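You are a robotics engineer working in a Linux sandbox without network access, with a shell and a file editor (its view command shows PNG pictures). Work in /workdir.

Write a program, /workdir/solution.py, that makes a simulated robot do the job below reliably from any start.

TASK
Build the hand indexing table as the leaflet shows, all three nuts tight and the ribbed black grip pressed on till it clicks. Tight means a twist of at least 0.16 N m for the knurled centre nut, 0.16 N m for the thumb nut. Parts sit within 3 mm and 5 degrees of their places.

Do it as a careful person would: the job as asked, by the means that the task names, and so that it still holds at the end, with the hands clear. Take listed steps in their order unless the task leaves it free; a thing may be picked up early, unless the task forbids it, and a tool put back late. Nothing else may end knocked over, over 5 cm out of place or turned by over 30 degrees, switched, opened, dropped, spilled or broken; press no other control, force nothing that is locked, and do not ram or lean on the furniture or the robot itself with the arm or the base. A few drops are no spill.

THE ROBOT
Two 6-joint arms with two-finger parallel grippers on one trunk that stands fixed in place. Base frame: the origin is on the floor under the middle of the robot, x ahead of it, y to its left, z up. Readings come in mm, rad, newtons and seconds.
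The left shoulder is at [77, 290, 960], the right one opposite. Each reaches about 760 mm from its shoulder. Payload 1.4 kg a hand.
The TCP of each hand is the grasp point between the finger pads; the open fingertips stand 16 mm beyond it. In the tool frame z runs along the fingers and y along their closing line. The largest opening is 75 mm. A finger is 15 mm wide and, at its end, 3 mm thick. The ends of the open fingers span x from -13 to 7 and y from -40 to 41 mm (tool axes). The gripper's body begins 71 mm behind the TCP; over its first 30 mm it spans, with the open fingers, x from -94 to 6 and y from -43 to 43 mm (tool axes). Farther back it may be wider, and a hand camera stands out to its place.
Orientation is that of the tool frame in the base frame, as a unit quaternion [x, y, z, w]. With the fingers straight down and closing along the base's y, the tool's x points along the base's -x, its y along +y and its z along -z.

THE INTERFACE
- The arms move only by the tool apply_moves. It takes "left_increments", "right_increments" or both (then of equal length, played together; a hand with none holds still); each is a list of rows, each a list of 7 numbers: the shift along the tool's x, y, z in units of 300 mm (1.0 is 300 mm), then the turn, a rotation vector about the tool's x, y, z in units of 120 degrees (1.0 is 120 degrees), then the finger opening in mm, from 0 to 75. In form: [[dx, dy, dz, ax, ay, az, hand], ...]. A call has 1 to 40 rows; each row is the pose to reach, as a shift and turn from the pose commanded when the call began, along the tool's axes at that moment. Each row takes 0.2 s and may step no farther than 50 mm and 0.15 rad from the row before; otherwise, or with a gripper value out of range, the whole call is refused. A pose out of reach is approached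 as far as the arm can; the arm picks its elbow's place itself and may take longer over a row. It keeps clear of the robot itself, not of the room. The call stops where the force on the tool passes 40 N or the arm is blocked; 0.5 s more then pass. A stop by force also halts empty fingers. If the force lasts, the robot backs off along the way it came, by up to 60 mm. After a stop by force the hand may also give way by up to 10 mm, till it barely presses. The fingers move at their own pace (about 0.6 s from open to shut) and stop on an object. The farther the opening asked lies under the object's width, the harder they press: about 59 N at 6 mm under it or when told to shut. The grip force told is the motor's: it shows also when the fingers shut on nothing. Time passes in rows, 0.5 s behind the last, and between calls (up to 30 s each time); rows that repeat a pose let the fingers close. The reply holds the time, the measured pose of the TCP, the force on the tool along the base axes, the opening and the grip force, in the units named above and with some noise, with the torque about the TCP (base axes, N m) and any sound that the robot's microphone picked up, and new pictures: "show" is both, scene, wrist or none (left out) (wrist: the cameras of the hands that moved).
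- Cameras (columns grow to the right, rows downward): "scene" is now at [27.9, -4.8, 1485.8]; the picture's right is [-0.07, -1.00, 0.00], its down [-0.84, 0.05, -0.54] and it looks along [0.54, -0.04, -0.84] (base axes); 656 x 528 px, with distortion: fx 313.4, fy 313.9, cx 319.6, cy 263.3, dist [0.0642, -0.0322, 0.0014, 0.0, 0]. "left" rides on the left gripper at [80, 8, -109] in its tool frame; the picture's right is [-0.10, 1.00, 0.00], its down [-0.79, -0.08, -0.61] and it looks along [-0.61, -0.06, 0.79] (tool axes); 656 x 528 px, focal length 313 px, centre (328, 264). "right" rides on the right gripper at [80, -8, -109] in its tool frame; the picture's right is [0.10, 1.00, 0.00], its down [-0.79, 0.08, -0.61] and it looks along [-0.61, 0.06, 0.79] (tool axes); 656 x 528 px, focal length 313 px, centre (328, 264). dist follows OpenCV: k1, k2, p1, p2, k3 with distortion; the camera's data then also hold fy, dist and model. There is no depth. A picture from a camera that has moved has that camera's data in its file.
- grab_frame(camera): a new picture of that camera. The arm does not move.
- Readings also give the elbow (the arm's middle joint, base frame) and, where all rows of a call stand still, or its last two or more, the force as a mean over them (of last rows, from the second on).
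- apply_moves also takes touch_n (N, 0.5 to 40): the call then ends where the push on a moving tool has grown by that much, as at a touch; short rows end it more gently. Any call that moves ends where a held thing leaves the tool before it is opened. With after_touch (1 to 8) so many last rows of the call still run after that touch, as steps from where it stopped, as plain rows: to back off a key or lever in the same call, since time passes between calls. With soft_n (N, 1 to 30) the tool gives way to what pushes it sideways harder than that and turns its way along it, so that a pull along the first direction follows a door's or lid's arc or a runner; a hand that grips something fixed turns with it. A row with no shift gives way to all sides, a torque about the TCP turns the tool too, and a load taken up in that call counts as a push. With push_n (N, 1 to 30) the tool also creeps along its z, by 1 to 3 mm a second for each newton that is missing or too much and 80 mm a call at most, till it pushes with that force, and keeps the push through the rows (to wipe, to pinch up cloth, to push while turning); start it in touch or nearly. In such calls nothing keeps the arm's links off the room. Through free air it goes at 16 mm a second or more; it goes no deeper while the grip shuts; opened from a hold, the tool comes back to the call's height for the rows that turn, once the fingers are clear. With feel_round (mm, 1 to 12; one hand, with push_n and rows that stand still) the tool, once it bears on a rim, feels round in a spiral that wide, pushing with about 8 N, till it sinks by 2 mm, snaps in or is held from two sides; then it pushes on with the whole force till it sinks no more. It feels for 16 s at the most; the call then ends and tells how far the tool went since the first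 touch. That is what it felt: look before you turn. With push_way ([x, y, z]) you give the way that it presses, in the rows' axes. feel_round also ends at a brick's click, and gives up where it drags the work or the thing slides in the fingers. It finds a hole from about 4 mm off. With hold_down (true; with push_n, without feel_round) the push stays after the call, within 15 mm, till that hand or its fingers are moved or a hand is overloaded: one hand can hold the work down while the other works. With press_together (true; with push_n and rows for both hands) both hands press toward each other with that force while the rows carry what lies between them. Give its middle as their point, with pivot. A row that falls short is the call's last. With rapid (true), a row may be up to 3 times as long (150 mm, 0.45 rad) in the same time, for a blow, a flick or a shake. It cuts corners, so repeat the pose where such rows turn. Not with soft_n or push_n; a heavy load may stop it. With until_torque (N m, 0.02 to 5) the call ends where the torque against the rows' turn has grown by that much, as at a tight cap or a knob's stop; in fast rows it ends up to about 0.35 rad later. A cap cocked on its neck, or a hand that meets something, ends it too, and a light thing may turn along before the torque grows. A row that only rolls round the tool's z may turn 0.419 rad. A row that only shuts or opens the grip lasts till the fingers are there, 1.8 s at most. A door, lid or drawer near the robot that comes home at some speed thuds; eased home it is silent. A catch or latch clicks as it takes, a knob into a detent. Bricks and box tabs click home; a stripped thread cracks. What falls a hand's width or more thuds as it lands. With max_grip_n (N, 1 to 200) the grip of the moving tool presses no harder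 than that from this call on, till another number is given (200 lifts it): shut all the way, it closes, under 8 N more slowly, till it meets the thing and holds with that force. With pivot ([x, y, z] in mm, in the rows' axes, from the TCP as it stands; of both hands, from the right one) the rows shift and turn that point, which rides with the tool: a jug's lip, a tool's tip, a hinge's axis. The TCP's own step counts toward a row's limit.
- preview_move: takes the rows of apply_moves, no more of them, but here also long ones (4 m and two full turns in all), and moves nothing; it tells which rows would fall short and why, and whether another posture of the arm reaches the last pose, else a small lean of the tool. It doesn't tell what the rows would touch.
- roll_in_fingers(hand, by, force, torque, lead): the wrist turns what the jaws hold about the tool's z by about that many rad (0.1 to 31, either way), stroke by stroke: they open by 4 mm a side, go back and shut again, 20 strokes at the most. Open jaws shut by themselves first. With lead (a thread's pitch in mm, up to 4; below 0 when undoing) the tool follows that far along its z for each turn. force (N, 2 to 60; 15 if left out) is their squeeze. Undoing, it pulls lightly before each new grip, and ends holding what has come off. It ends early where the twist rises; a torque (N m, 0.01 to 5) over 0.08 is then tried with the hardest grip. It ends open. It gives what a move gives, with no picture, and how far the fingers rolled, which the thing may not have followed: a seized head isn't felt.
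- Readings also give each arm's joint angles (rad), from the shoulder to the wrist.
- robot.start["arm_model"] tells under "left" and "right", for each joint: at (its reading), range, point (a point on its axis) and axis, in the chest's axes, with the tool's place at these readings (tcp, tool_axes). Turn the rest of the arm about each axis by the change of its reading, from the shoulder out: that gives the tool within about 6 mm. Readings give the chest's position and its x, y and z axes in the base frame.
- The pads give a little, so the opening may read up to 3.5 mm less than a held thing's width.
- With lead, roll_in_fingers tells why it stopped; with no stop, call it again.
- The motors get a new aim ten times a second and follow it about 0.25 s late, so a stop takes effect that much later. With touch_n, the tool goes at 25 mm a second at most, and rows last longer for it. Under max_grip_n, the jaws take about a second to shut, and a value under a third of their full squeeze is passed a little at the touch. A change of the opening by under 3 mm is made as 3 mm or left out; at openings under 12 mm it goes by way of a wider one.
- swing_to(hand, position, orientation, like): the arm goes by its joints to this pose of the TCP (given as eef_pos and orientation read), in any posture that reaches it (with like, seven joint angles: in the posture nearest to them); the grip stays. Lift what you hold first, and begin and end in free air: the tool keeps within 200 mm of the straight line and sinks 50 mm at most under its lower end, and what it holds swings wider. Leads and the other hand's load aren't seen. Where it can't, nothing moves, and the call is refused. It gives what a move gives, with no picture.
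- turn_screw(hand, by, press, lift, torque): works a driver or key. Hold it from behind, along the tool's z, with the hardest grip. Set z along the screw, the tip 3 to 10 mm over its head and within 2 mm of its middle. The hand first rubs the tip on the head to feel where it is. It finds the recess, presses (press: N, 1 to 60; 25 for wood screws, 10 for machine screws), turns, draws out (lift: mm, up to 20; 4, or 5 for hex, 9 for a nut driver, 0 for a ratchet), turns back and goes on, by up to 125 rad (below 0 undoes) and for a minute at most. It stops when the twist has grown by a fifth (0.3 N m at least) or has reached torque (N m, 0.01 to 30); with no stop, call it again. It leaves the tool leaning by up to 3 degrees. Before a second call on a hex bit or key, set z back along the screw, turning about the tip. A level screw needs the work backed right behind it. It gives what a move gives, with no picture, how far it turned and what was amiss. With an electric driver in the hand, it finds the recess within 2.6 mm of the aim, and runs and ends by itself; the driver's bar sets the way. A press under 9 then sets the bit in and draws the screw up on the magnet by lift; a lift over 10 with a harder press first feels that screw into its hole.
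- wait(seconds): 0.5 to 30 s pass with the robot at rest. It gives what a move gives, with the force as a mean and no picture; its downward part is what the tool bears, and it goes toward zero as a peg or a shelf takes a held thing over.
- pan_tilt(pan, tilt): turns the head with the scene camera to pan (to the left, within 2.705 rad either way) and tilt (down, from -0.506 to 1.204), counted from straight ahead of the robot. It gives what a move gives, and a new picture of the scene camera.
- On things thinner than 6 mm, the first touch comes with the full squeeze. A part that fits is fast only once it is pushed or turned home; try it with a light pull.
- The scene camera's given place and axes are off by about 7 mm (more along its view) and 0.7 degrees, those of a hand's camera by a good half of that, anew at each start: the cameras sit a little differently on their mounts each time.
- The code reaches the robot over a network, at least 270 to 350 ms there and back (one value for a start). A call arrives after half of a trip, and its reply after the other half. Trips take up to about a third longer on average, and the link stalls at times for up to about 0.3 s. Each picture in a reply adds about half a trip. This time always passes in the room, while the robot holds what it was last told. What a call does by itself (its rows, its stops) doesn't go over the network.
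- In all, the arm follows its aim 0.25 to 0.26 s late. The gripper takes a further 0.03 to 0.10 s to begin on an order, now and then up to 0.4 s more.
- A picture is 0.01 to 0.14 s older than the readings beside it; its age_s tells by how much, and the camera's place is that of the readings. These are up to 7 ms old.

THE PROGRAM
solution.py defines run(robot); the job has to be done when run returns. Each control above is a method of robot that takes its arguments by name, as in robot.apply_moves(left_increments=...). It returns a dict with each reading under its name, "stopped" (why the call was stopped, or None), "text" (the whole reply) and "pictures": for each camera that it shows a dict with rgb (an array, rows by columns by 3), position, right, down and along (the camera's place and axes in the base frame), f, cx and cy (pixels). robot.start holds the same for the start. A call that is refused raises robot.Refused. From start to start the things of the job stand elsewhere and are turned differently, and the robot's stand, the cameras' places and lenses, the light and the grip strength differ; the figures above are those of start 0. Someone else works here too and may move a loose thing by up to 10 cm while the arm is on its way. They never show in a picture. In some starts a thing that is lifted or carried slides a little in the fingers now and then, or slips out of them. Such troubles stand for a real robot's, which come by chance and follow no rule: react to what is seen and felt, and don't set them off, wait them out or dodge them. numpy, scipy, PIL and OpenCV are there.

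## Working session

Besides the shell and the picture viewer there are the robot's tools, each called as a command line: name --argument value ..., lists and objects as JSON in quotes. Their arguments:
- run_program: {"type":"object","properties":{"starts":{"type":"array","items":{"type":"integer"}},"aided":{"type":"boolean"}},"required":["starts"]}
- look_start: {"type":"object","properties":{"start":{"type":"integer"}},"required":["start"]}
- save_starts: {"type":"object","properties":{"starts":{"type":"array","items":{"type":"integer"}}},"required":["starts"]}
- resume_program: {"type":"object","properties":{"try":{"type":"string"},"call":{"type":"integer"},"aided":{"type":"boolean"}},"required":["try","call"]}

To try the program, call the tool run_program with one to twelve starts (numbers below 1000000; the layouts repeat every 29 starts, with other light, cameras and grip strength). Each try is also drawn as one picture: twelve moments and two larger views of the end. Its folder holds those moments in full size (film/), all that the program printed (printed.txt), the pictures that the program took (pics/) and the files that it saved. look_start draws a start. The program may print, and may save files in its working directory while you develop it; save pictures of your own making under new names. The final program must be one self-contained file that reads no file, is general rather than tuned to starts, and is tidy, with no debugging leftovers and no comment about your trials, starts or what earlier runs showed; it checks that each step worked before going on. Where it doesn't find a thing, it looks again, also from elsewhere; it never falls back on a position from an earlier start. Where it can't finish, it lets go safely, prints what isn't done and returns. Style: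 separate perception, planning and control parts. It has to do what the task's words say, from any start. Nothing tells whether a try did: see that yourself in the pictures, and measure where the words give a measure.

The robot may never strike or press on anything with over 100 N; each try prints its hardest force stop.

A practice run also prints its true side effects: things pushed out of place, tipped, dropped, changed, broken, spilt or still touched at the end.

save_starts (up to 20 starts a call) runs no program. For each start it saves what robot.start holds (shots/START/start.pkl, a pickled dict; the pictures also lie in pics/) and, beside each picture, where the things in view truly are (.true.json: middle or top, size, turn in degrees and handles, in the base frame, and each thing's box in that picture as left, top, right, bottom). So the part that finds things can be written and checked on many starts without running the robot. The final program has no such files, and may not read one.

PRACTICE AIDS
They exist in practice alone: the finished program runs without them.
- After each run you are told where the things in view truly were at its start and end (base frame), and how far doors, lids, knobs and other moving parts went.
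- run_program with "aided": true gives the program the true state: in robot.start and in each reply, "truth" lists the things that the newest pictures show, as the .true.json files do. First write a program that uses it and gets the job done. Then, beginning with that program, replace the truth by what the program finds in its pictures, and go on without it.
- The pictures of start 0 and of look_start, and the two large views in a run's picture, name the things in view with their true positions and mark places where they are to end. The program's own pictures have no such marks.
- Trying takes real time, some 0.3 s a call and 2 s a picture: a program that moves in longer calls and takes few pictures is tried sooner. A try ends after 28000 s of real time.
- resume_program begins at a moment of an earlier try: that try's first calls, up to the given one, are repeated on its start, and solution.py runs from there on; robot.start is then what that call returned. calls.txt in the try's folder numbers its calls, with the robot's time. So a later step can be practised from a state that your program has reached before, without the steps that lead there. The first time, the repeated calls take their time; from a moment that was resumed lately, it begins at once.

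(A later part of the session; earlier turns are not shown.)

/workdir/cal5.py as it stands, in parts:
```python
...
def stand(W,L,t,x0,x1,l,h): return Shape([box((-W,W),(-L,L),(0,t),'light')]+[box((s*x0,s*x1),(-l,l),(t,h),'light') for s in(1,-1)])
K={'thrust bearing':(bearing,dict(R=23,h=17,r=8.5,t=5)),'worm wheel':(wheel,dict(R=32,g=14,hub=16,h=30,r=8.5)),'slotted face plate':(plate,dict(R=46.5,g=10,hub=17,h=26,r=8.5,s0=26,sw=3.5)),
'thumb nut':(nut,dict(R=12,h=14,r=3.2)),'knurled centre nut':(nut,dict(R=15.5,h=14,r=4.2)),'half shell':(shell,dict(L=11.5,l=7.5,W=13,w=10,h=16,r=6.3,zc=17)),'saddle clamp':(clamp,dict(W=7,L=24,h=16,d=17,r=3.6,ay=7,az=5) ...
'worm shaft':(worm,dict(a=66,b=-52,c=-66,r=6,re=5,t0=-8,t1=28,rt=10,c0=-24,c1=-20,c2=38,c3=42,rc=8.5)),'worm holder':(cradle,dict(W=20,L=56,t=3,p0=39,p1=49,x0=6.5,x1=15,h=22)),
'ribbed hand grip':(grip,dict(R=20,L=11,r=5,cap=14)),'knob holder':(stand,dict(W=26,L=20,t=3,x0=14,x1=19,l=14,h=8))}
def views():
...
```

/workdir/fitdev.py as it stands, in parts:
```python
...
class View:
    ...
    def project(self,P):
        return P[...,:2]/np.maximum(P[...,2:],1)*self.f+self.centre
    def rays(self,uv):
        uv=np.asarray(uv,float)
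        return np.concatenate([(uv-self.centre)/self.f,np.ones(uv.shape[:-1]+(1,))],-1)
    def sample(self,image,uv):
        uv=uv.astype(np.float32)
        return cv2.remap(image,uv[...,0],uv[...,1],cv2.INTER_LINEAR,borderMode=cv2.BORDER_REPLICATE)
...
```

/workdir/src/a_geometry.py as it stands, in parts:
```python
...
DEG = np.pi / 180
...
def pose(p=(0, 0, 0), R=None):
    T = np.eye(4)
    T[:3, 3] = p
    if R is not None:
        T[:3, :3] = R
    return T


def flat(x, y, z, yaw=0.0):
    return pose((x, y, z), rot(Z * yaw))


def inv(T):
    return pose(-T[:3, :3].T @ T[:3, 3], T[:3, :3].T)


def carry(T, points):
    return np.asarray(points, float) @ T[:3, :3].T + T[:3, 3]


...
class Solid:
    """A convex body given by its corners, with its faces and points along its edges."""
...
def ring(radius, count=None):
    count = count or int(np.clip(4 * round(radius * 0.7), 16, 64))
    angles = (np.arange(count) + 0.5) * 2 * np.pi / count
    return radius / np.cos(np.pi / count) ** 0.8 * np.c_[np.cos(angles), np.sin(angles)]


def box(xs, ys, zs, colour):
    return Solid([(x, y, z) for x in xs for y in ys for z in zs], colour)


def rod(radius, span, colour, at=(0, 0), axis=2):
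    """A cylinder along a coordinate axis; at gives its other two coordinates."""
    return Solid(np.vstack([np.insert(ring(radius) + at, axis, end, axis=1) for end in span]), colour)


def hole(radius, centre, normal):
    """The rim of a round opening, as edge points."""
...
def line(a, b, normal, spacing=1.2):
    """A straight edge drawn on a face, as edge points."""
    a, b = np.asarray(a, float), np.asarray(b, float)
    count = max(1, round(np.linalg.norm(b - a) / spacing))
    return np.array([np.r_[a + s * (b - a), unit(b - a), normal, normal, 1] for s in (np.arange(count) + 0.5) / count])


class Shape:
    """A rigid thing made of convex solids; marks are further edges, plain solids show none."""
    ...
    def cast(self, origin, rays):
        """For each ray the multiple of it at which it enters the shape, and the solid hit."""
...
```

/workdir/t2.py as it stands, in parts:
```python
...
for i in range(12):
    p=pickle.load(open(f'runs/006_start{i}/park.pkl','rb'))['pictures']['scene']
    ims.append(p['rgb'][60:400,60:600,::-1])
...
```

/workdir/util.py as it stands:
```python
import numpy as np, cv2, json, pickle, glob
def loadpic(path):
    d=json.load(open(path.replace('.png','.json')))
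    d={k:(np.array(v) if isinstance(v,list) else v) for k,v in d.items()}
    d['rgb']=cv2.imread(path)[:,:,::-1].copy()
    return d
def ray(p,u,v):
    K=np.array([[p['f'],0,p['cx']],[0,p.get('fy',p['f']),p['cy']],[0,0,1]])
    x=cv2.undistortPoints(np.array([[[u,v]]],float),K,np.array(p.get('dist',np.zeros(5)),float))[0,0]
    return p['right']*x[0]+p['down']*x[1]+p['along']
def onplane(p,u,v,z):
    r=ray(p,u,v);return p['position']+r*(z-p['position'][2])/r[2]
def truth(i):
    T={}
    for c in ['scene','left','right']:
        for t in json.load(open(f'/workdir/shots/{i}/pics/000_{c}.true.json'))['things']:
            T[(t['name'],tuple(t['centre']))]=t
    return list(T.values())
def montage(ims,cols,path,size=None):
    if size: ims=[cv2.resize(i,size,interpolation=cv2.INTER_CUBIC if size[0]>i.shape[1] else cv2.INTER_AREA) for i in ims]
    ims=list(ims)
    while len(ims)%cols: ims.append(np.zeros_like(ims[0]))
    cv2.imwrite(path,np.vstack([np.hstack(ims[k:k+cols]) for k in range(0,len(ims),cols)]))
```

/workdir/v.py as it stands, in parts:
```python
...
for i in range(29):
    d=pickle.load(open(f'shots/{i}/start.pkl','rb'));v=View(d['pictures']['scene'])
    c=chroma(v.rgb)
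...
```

View /workdir/pics/l.png

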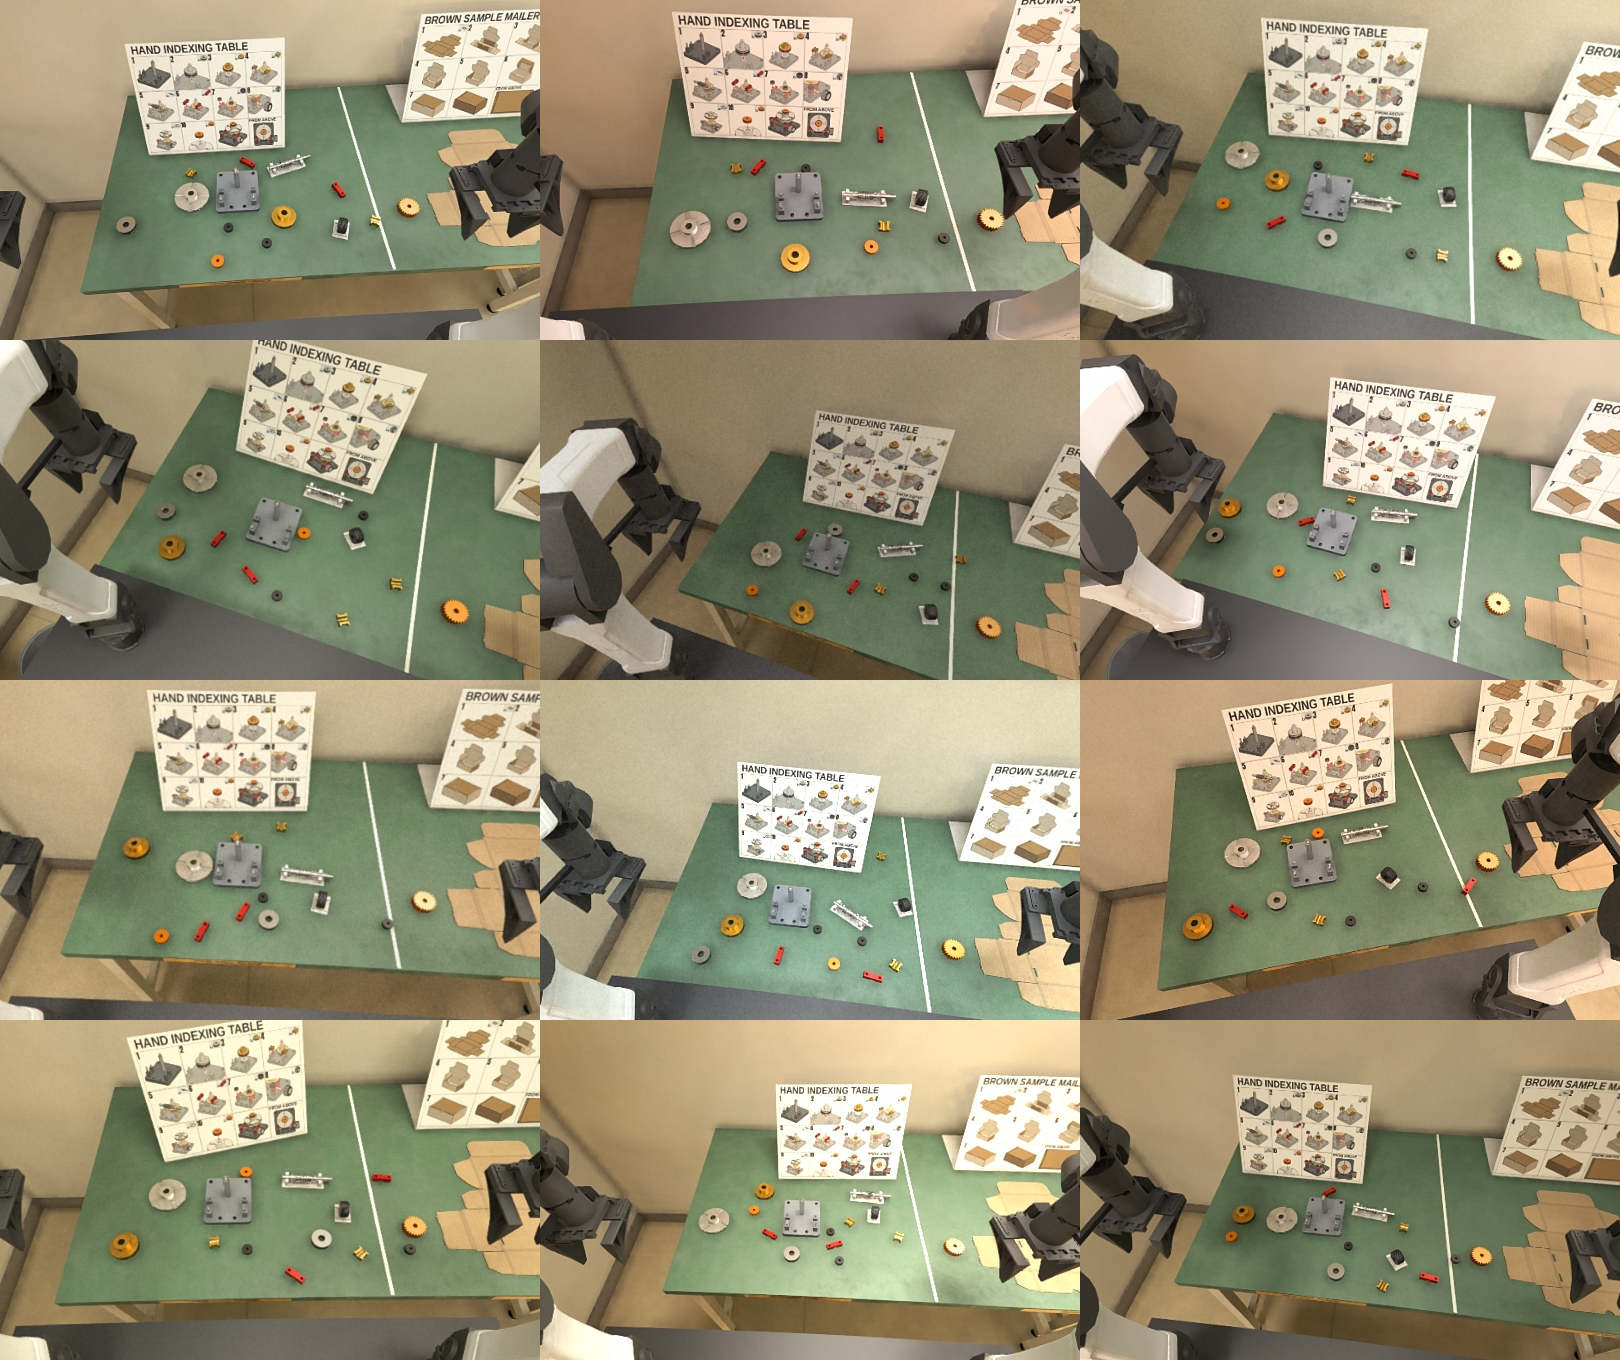

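```bash
cd /workdir; export OMP_NUM_THREADS=1 OPENBLAS_NUM_THREADS=1; cat > src/b_models.py <<'E'


# ======================================================================================
# Models: each part's axes are those it has in the finished table. The table's own frame
# has its origin on the bench under the spindle, x away from the robot and z up.
# ======================================================================================

BENCH = 740.0
WORM_X, WORM_Z, PEDESTAL_Y, PIN_SPACING = -43.6, 37.0, 44.0, 17.0


def lathe(profile, colour, at=(0, 0), axis=2, sharp=25 * DEG):
    """A convex turned body from (radius, place along the axis) pairs."""
    count = len(ring(profile[0][0]))
    return Solid(np.vstack([np.insert(ring(r, count) + at, axis, h, axis=1) for r, h in profile]), colour, sharp)


def base_shape():
    def outline(inset, z):
        return [(x + (10 - inset) * np.cos(a), y + (10 - inset) * np.sin(a), z)
                for k, (x, y) in enumerate([(46, 50), (-70, 50), (-70, -50), (46, -50)])
                for a in (90 * k + np.arange(0, 91, 15)) * DEG]

    solids = [Solid(outline(0, 0) + outline(0, 12.5) + outline(1.5, 14), "grey"),
              rod(7.9, (14, 84.5), "light"), rod(3.9, (84.5, 93), "light")]
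    for s in (1, -1):
        across = (s * PEDESTAL_Y - 6.9, s * PEDESTAL_Y + 6.9)
        solids += [lathe([(4.75, 14), (4.75, 14.5), (2.8, 16.3)], "dark", at, sharp=55 * DEG)
                   for at in ((43, s * 47), (-69, s * 18))]
        solids += [box((WORM_X + t * 10.4, WORM_X + t * 23.9), across, (14, 36.6), "grey") for t in (1, -1)]
        solids += [box((WORM_X - 10.4, WORM_X + 10.4), across, (14, 23.3), "grey"),
                   rod(2.85, (36.6, 45.8), "light", (WORM_X + PIN_SPACING, s * PEDESTAL_Y)),
                   rod(2.9, (36.6, 58.1), "light", (WORM_X - PIN_SPACING, s * PEDESTAL_Y))]
    return Shape(solids)


def bearing_shape():
    return Shape([rod(23.8, (12.2, 17), "steel"), rod(23.8, (0, 4.8), "steel")],
                 [hole(8.1, 17 * Z, Z), hole(8.1, 0 * Z, -Z)], [rod(21.3, (4.8, 12.2), "dark")])


def wheel_shape():
    return Shape([rod(33.4, (0, 12), "brass"), rod(17.7, (12, 30), "brass")], [hole(8.2, 30 * Z, Z)])


def plate_shape():
    marks = [hole(8.0, 26 * Z, Z)]
    for k in range(4):
        slot = carry(flat(0, 0, 11.5, k * np.pi / 2), [(45, 3.4, 0), (24, 3.4, 0), (24, -3.4, 0), (45, -3.4, 0)])
        marks += [line(a, b, Z) for a, b in zip(slot, slot[1:])]
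    return Shape([rod(47.2, (0, 11.5), "steel"), rod(17.4, (11.5, 26), "steel")], marks)


def nut_shape(radius, bore, colour):
    return Shape([rod(radius, (3, 14), colour)], [hole(bore, 14 * Z, Z)], [rod(radius - 3, (0, 3), colour)])


def shell_shape():
    solids, marks = [], []
    for s in (1, -1):
        solids += [box((s * 6.1, s * 10.1), (-7.5, 7.5), (0, 16), "brass")]
        solids += [box((s * 6.1, s * 12.9), (t * 7.5, t * 11), (0, 16), "brass") for t in (1, -1)]
        trough = hole(6.1, np.array([0, s * 11, 16]), s * Y)
        trough[:, 9:12] = Z
        marks += [trough[trough[:, 2] < 16], line((-6.1, s * 11, 0), (6.1, s * 11, 0), s * Y)]
    return Shape(solids, marks, [box((-6.1, 6.1), (-11, 11), (0, 9.9), "brass")])


def clamp_shape():
    legs = [box((s * 6, s * 24), (-7, 7), (0, 5.5), "red") for s in (1, -1)]
    holes = [hole(3.2, np.array([s * PIN_SPACING, 0, z]), n) for s in (1, -1) for z, n in ((15.5, Z), (0, -Z))]
    return Shape([box((-24, 24), (-7, 7), (5.5, 15.5), "red")] + legs, holes)


def worm_solids():
    return [rod(r, span, "steel", axis=1) for r, span in
            ((5.9, (-60.5, 55.8)), (4.6, (-75.1, -60.5)), (10.6, (-17.8, 17.8)), (8.8, (-31.6, -27.1)),
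             (8.8, (27.1, 31.6)))]


def cradle_solids():
    posts = [box((s * 6.5, s * 15.9), (t * 39.9, t * 47.9), (-16.3, 2.4), "light") for s in (1, -1) for t in (1, -1)]
    return [box((-20, 20), (-56, 56), (-16.7, -16.3), "light")] + posts


def grip_solids():
    return [lathe([(20, 11), (20, -8.6), (18.4, -10.2)], "dark", axis=1)]


def grip_marks():
    return [hole(4.4, 11 * Y, Y), hole(12.5, -10.2 * Y, -Y)]


def stand_solids():
    rails = [box((s * 13.6, s * 18.7), (-17.8, 17.8), (-20.6, -16.1), "light") for s in (1, -1)]
    return [box((-26, 26), (-20, 20), (-21, -20.6), "light")] + rails


def leaflet_shape():
    side = [(0, 0), (193, 0), (134, 265)]
    return Shape([Solid([(x, y, z) for x, z in side for y in (-210, 210)], "light", spacing=6)])


BASE = base_shape()
LEAFLET = leaflet_shape()
SHAPES = {"thrust bearing": bearing_shape(), "worm wheel": wheel_shape(), "half shell": shell_shape(),
          "worm shaft": Shape(worm_solids()), "saddle clamp": clamp_shape(), "thumb nut": nut_shape(12.3, 3.45, "dark"),
          "hand grip": Shape(grip_solids(), grip_marks()), "face plate": plate_shape(),
          "centre nut": nut_shape(15.8, 4.45, "orange")}
E
cat > dev.py <<'E'
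import glob,sys,pickle,json,time,types
def build(skip=()):
    return ''.join(open(f).read() for f in sorted(glob.glob('/workdir/src/*.py')) if not any(k in f for k in skip))
exec(compile(build(),'/workdir/built.py','exec'))
open('/workdir/built.py','w').write(build())
from util import truth,montage
np.set_printoptions(suppress=True,precision=2,linewidth=170)
NAMES={'thrust bearing':'thrust bearing','worm wheel':'worm wheel','slotted face plate':'face plate','worm shaft':'worm shaft','half shell':'half shell','saddle clamp':'saddle clamp','thumb nut':'thumb nut','knurled centre nut':'centre nut','ribbed hand grip':'hand grip'}
def true_pose(t):
    n=NAMES[t['name']];y=t['yaw']*DEG+(np.pi/2 if n in('hand grip','half shell','saddle clamp') else 0)
    T=flat(*t['centre'][:2],t['centre'][2] if n in('worm shaft','hand grip') else 740,y)
    return T@pose([0,10,0]) if n=='worm shaft' else T
def scene_pic(i):
    return pickle.load(open(f'/workdir/runs/006_start{i}/park.pkl' if i<12 else f'/workdir/shots/{i}/start.pkl','rb'))['pictures']['scene']
E
cat > t3.py <<'E'
from dev import *
from fitdev import View
import matplotlib;matplotlib.use('Agg');import matplotlib.pyplot as plt
def feats(v):
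    L=np.log(cv2.GaussianBlur(v.rgb.astype(np.float32),(0,0),.6)+8);F=np.dstack([L[...,0]-L[...,1],L[...,2]-L[...,1],L[...,1]])
    g=np.mgrid[250:650:10,-350:450:10].reshape(2,-1).T;P=carry(inv(v.T),np.c_[g,np.full(len(g),740)]);uv=v.project(P);k=(P[:,2]>50)&(uv>0).all(1)&(uv<[655,527]).all(1)
    s=v.sample(F,uv[k][None])[0];s=s[s[:,0]<np.percentile(s[:,0],10)+.12]
    return F-np.median(s,0),s-np.median(s,0)
fig,ax=plt.subplots(2,2,figsize=(20,16))
col={'thrust bearing':'c','worm wheel':'y','face plate':'b','worm shaft':'violet','half shell':'olive','saddle clamp':'r','thumb nut':'k','centre nut':'orange','hand grip':'brown'}
for row,cams in enumerate((['scene'],['left','right'])):
  for i in range(12 if row==0 else 29):
   for c in cams:
    v=View(scene_pic(i) if row==0 else pickle.load(open(f'shots/{i}/start.pkl','rb'))['pictures'][c])
    try: F,s=feats(v)
    except Exception: continue
    s=s[::60]
    ax[row,0].scatter(s[:,0],s[:,1],3,'g');ax[row,1].scatter(s[:,0],s[:,2],3,'g')
    for t in (truth(i) if row==0 else json.load(open(f'shots/{i}/pics/000_{c}.true.json'))['things']):
        if t['name'] not in NAMES: continue
        n=NAMES[t['name']];T=inv(v.T)@true_pose(t);sh=SHAPES[n];uv=v.project(carry(T,sh.corners));lo,hi=uv.min(0),uv.max(0)
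        if lo.min()<25 or hi[0]>630 or hi[1]>500: continue
        g=np.stack(np.meshgrid(np.arange(int(lo[0])-3,hi[0]+3),np.arange(int(lo[1])-3,hi[1]+3)),-1);o=inv(T)
        m=np.isfinite(sh.cast(o[:3,3],v.rays(g.reshape(-1,2))@o[:3,:3].T)[0]).reshape(g.shape[:2]).astype(np.float32)
        r=6 if row==0 else 22;x0,y0=g[0,0].astype(int);th=np.clip((F[...,0]-.06)/.1,0,1)[y0-r:y0+m.shape[0]+r,x0-r:x0+m.shape[1]+r]
        sc=cv2.matchTemplate(th,m-m.mean(),cv2.TM_CCORR);dy,dx=np.unravel_index(sc.argmax(),sc.shape)
        if sc.max()<.6*(m*(m-m.mean())).sum(): continue
        p=F[y0-r+dy:,x0-r+dx:][:m.shape[0],:m.shape[1]][cv2.erode(m,np.ones((2,2)))>0];p=p[np.random.permutation(len(p))[:25]]
        ax[row,0].scatter(p[:,0],p[:,1],6,col[n]);ax[row,1].scatter(p[:,0],p[:,2],6,col[n])
for a in ax.ravel(): a.grid()
plt.tight_layout();plt.savefig('pics/l.png',dpi=80)
E
python3 t3.py
```

```text
Traceback (most recent call last):
  File "/workdir/t3.py", line 3, in <module>
    import matplotlib;matplotlib.use('Agg');import matplotlib.pyplot as plt
    ^^^^^^^^^^^^^^^^^
ModuleNotFoundError: No module named 'matplotlib'
```

View /workdir/pics/l.png

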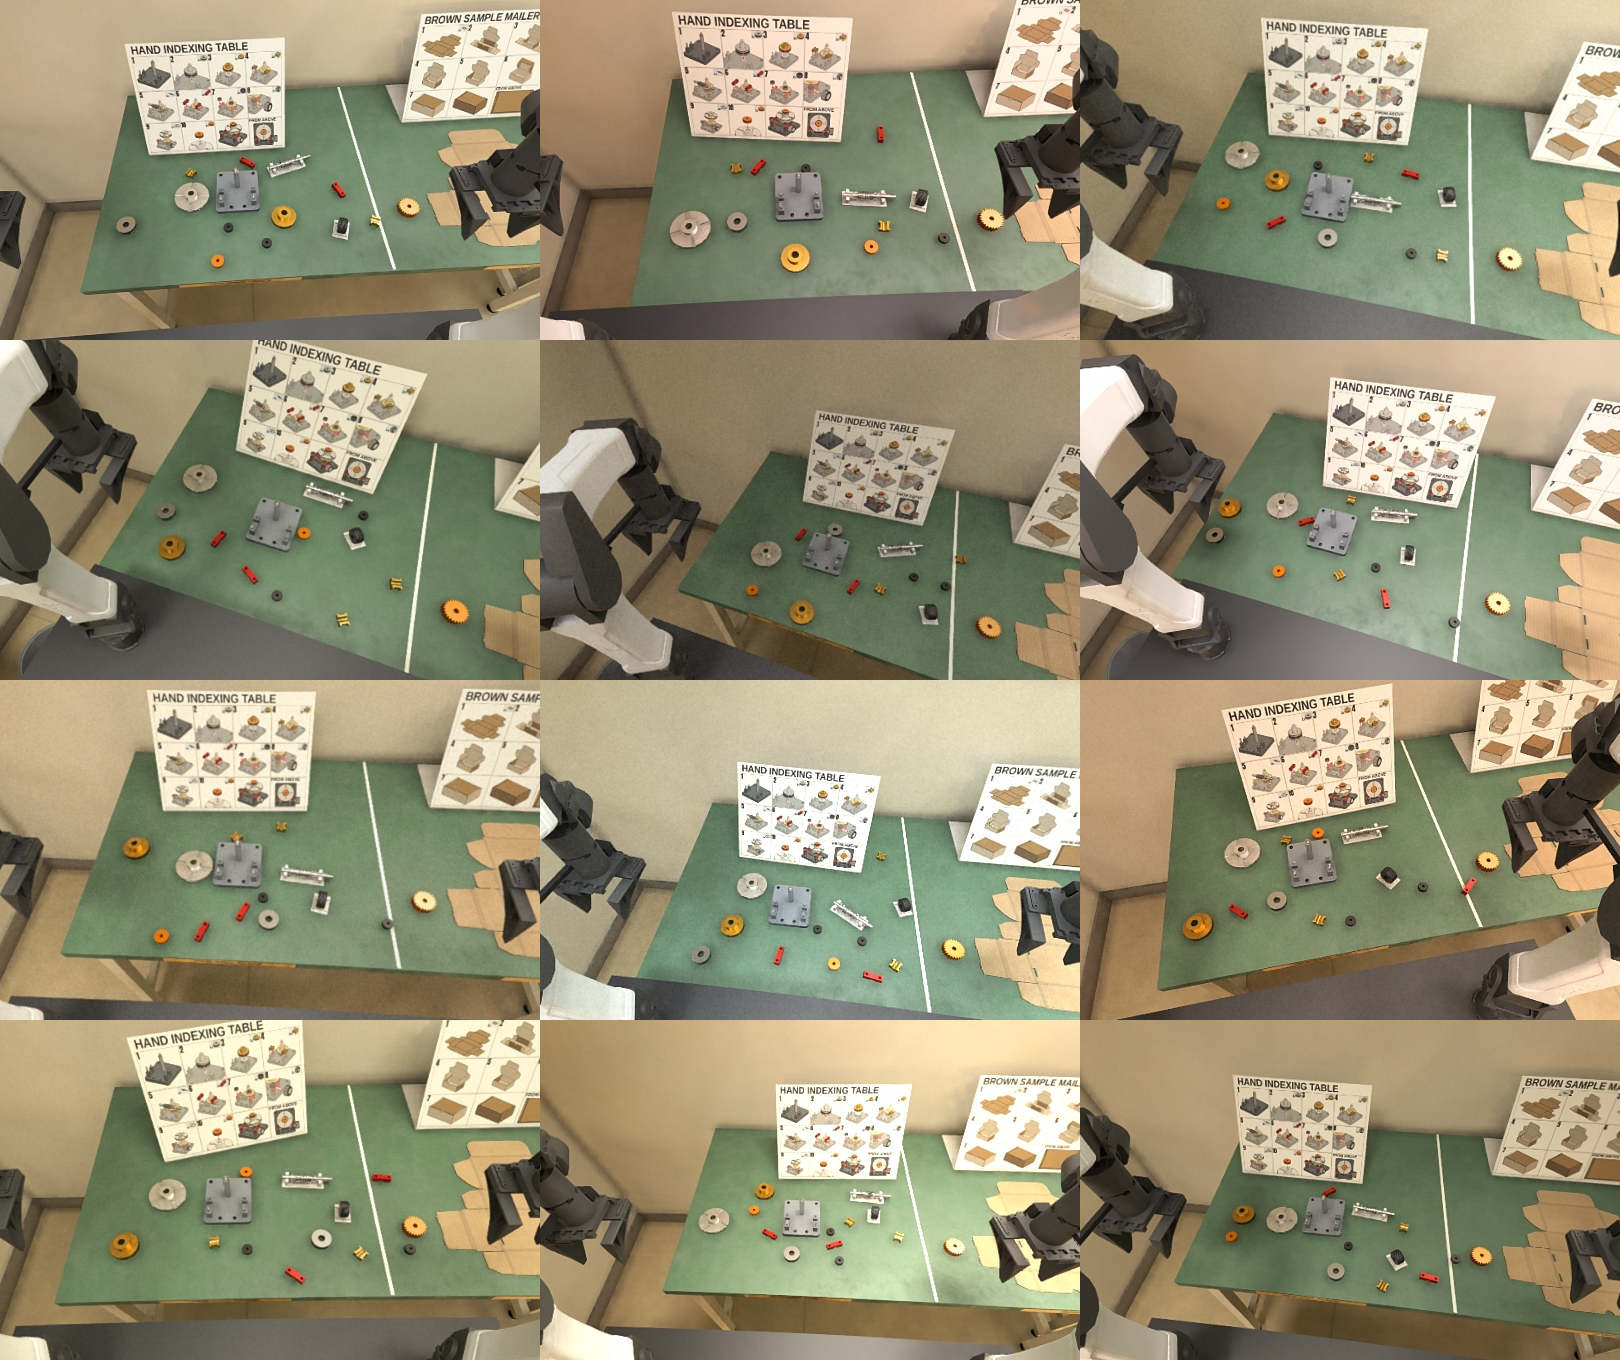

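```bash
cd /workdir; export OMP_NUM_THREADS=1 OPENBLAS_NUM_THREADS=1; python3 - <<'E'
s=open('t3.py').read()
s=s.replace("import matplotlib;matplotlib.use('Agg');import matplotlib.pyplot as plt","""
from PIL import ImageColor
CC={'c':'cyan','y':'gold','b':'blue','r':'red','k':'black','g':'green'}
class A:
    def __init__(s):
        s.im=np.full((620,640,3),255,np.uint8)
        for x in np.arange(-.2,1.4,.2): cv2.line(s.im,s.p(x,-2),s.p(x,2),(210,)*3);cv2.putText(s.im,'%.1f'%x,(s.p(x,0)[0],612),0,.4,(0,0,0))
        for y in np.arange(-1.6,1.3,.2): cv2.line(s.im,s.p(-1,y),s.p(2,y),(210,)*3);cv2.putText(s.im,'%.1f'%y,(0,s.p(0,y)[1]),0,.4,(0,0,0))
    def p(s,x,y): return (int(100+x*380),int(240-y*230))
    def scatter(s,x,y,z,c):
        for a,b in zip(x,y): cv2.circle(s.im,s.p(a,b),1,ImageColor.getrgb(CC.get(c,c))[::-1],-1)
""").replace("fig,ax=plt.subplots(2,2,figsize=(20,16))","ax=np.array([[A(),A()],[A(),A()]])")
s=s[:s.index('for a in ax.ravel()')]+"montage([a.im for a in ax.ravel()],2,'pics/l.png')"
open('t3.py','w').write(s)
E
python3 t3.py 2>&1 | tail -3
```

```text
(no output)
```

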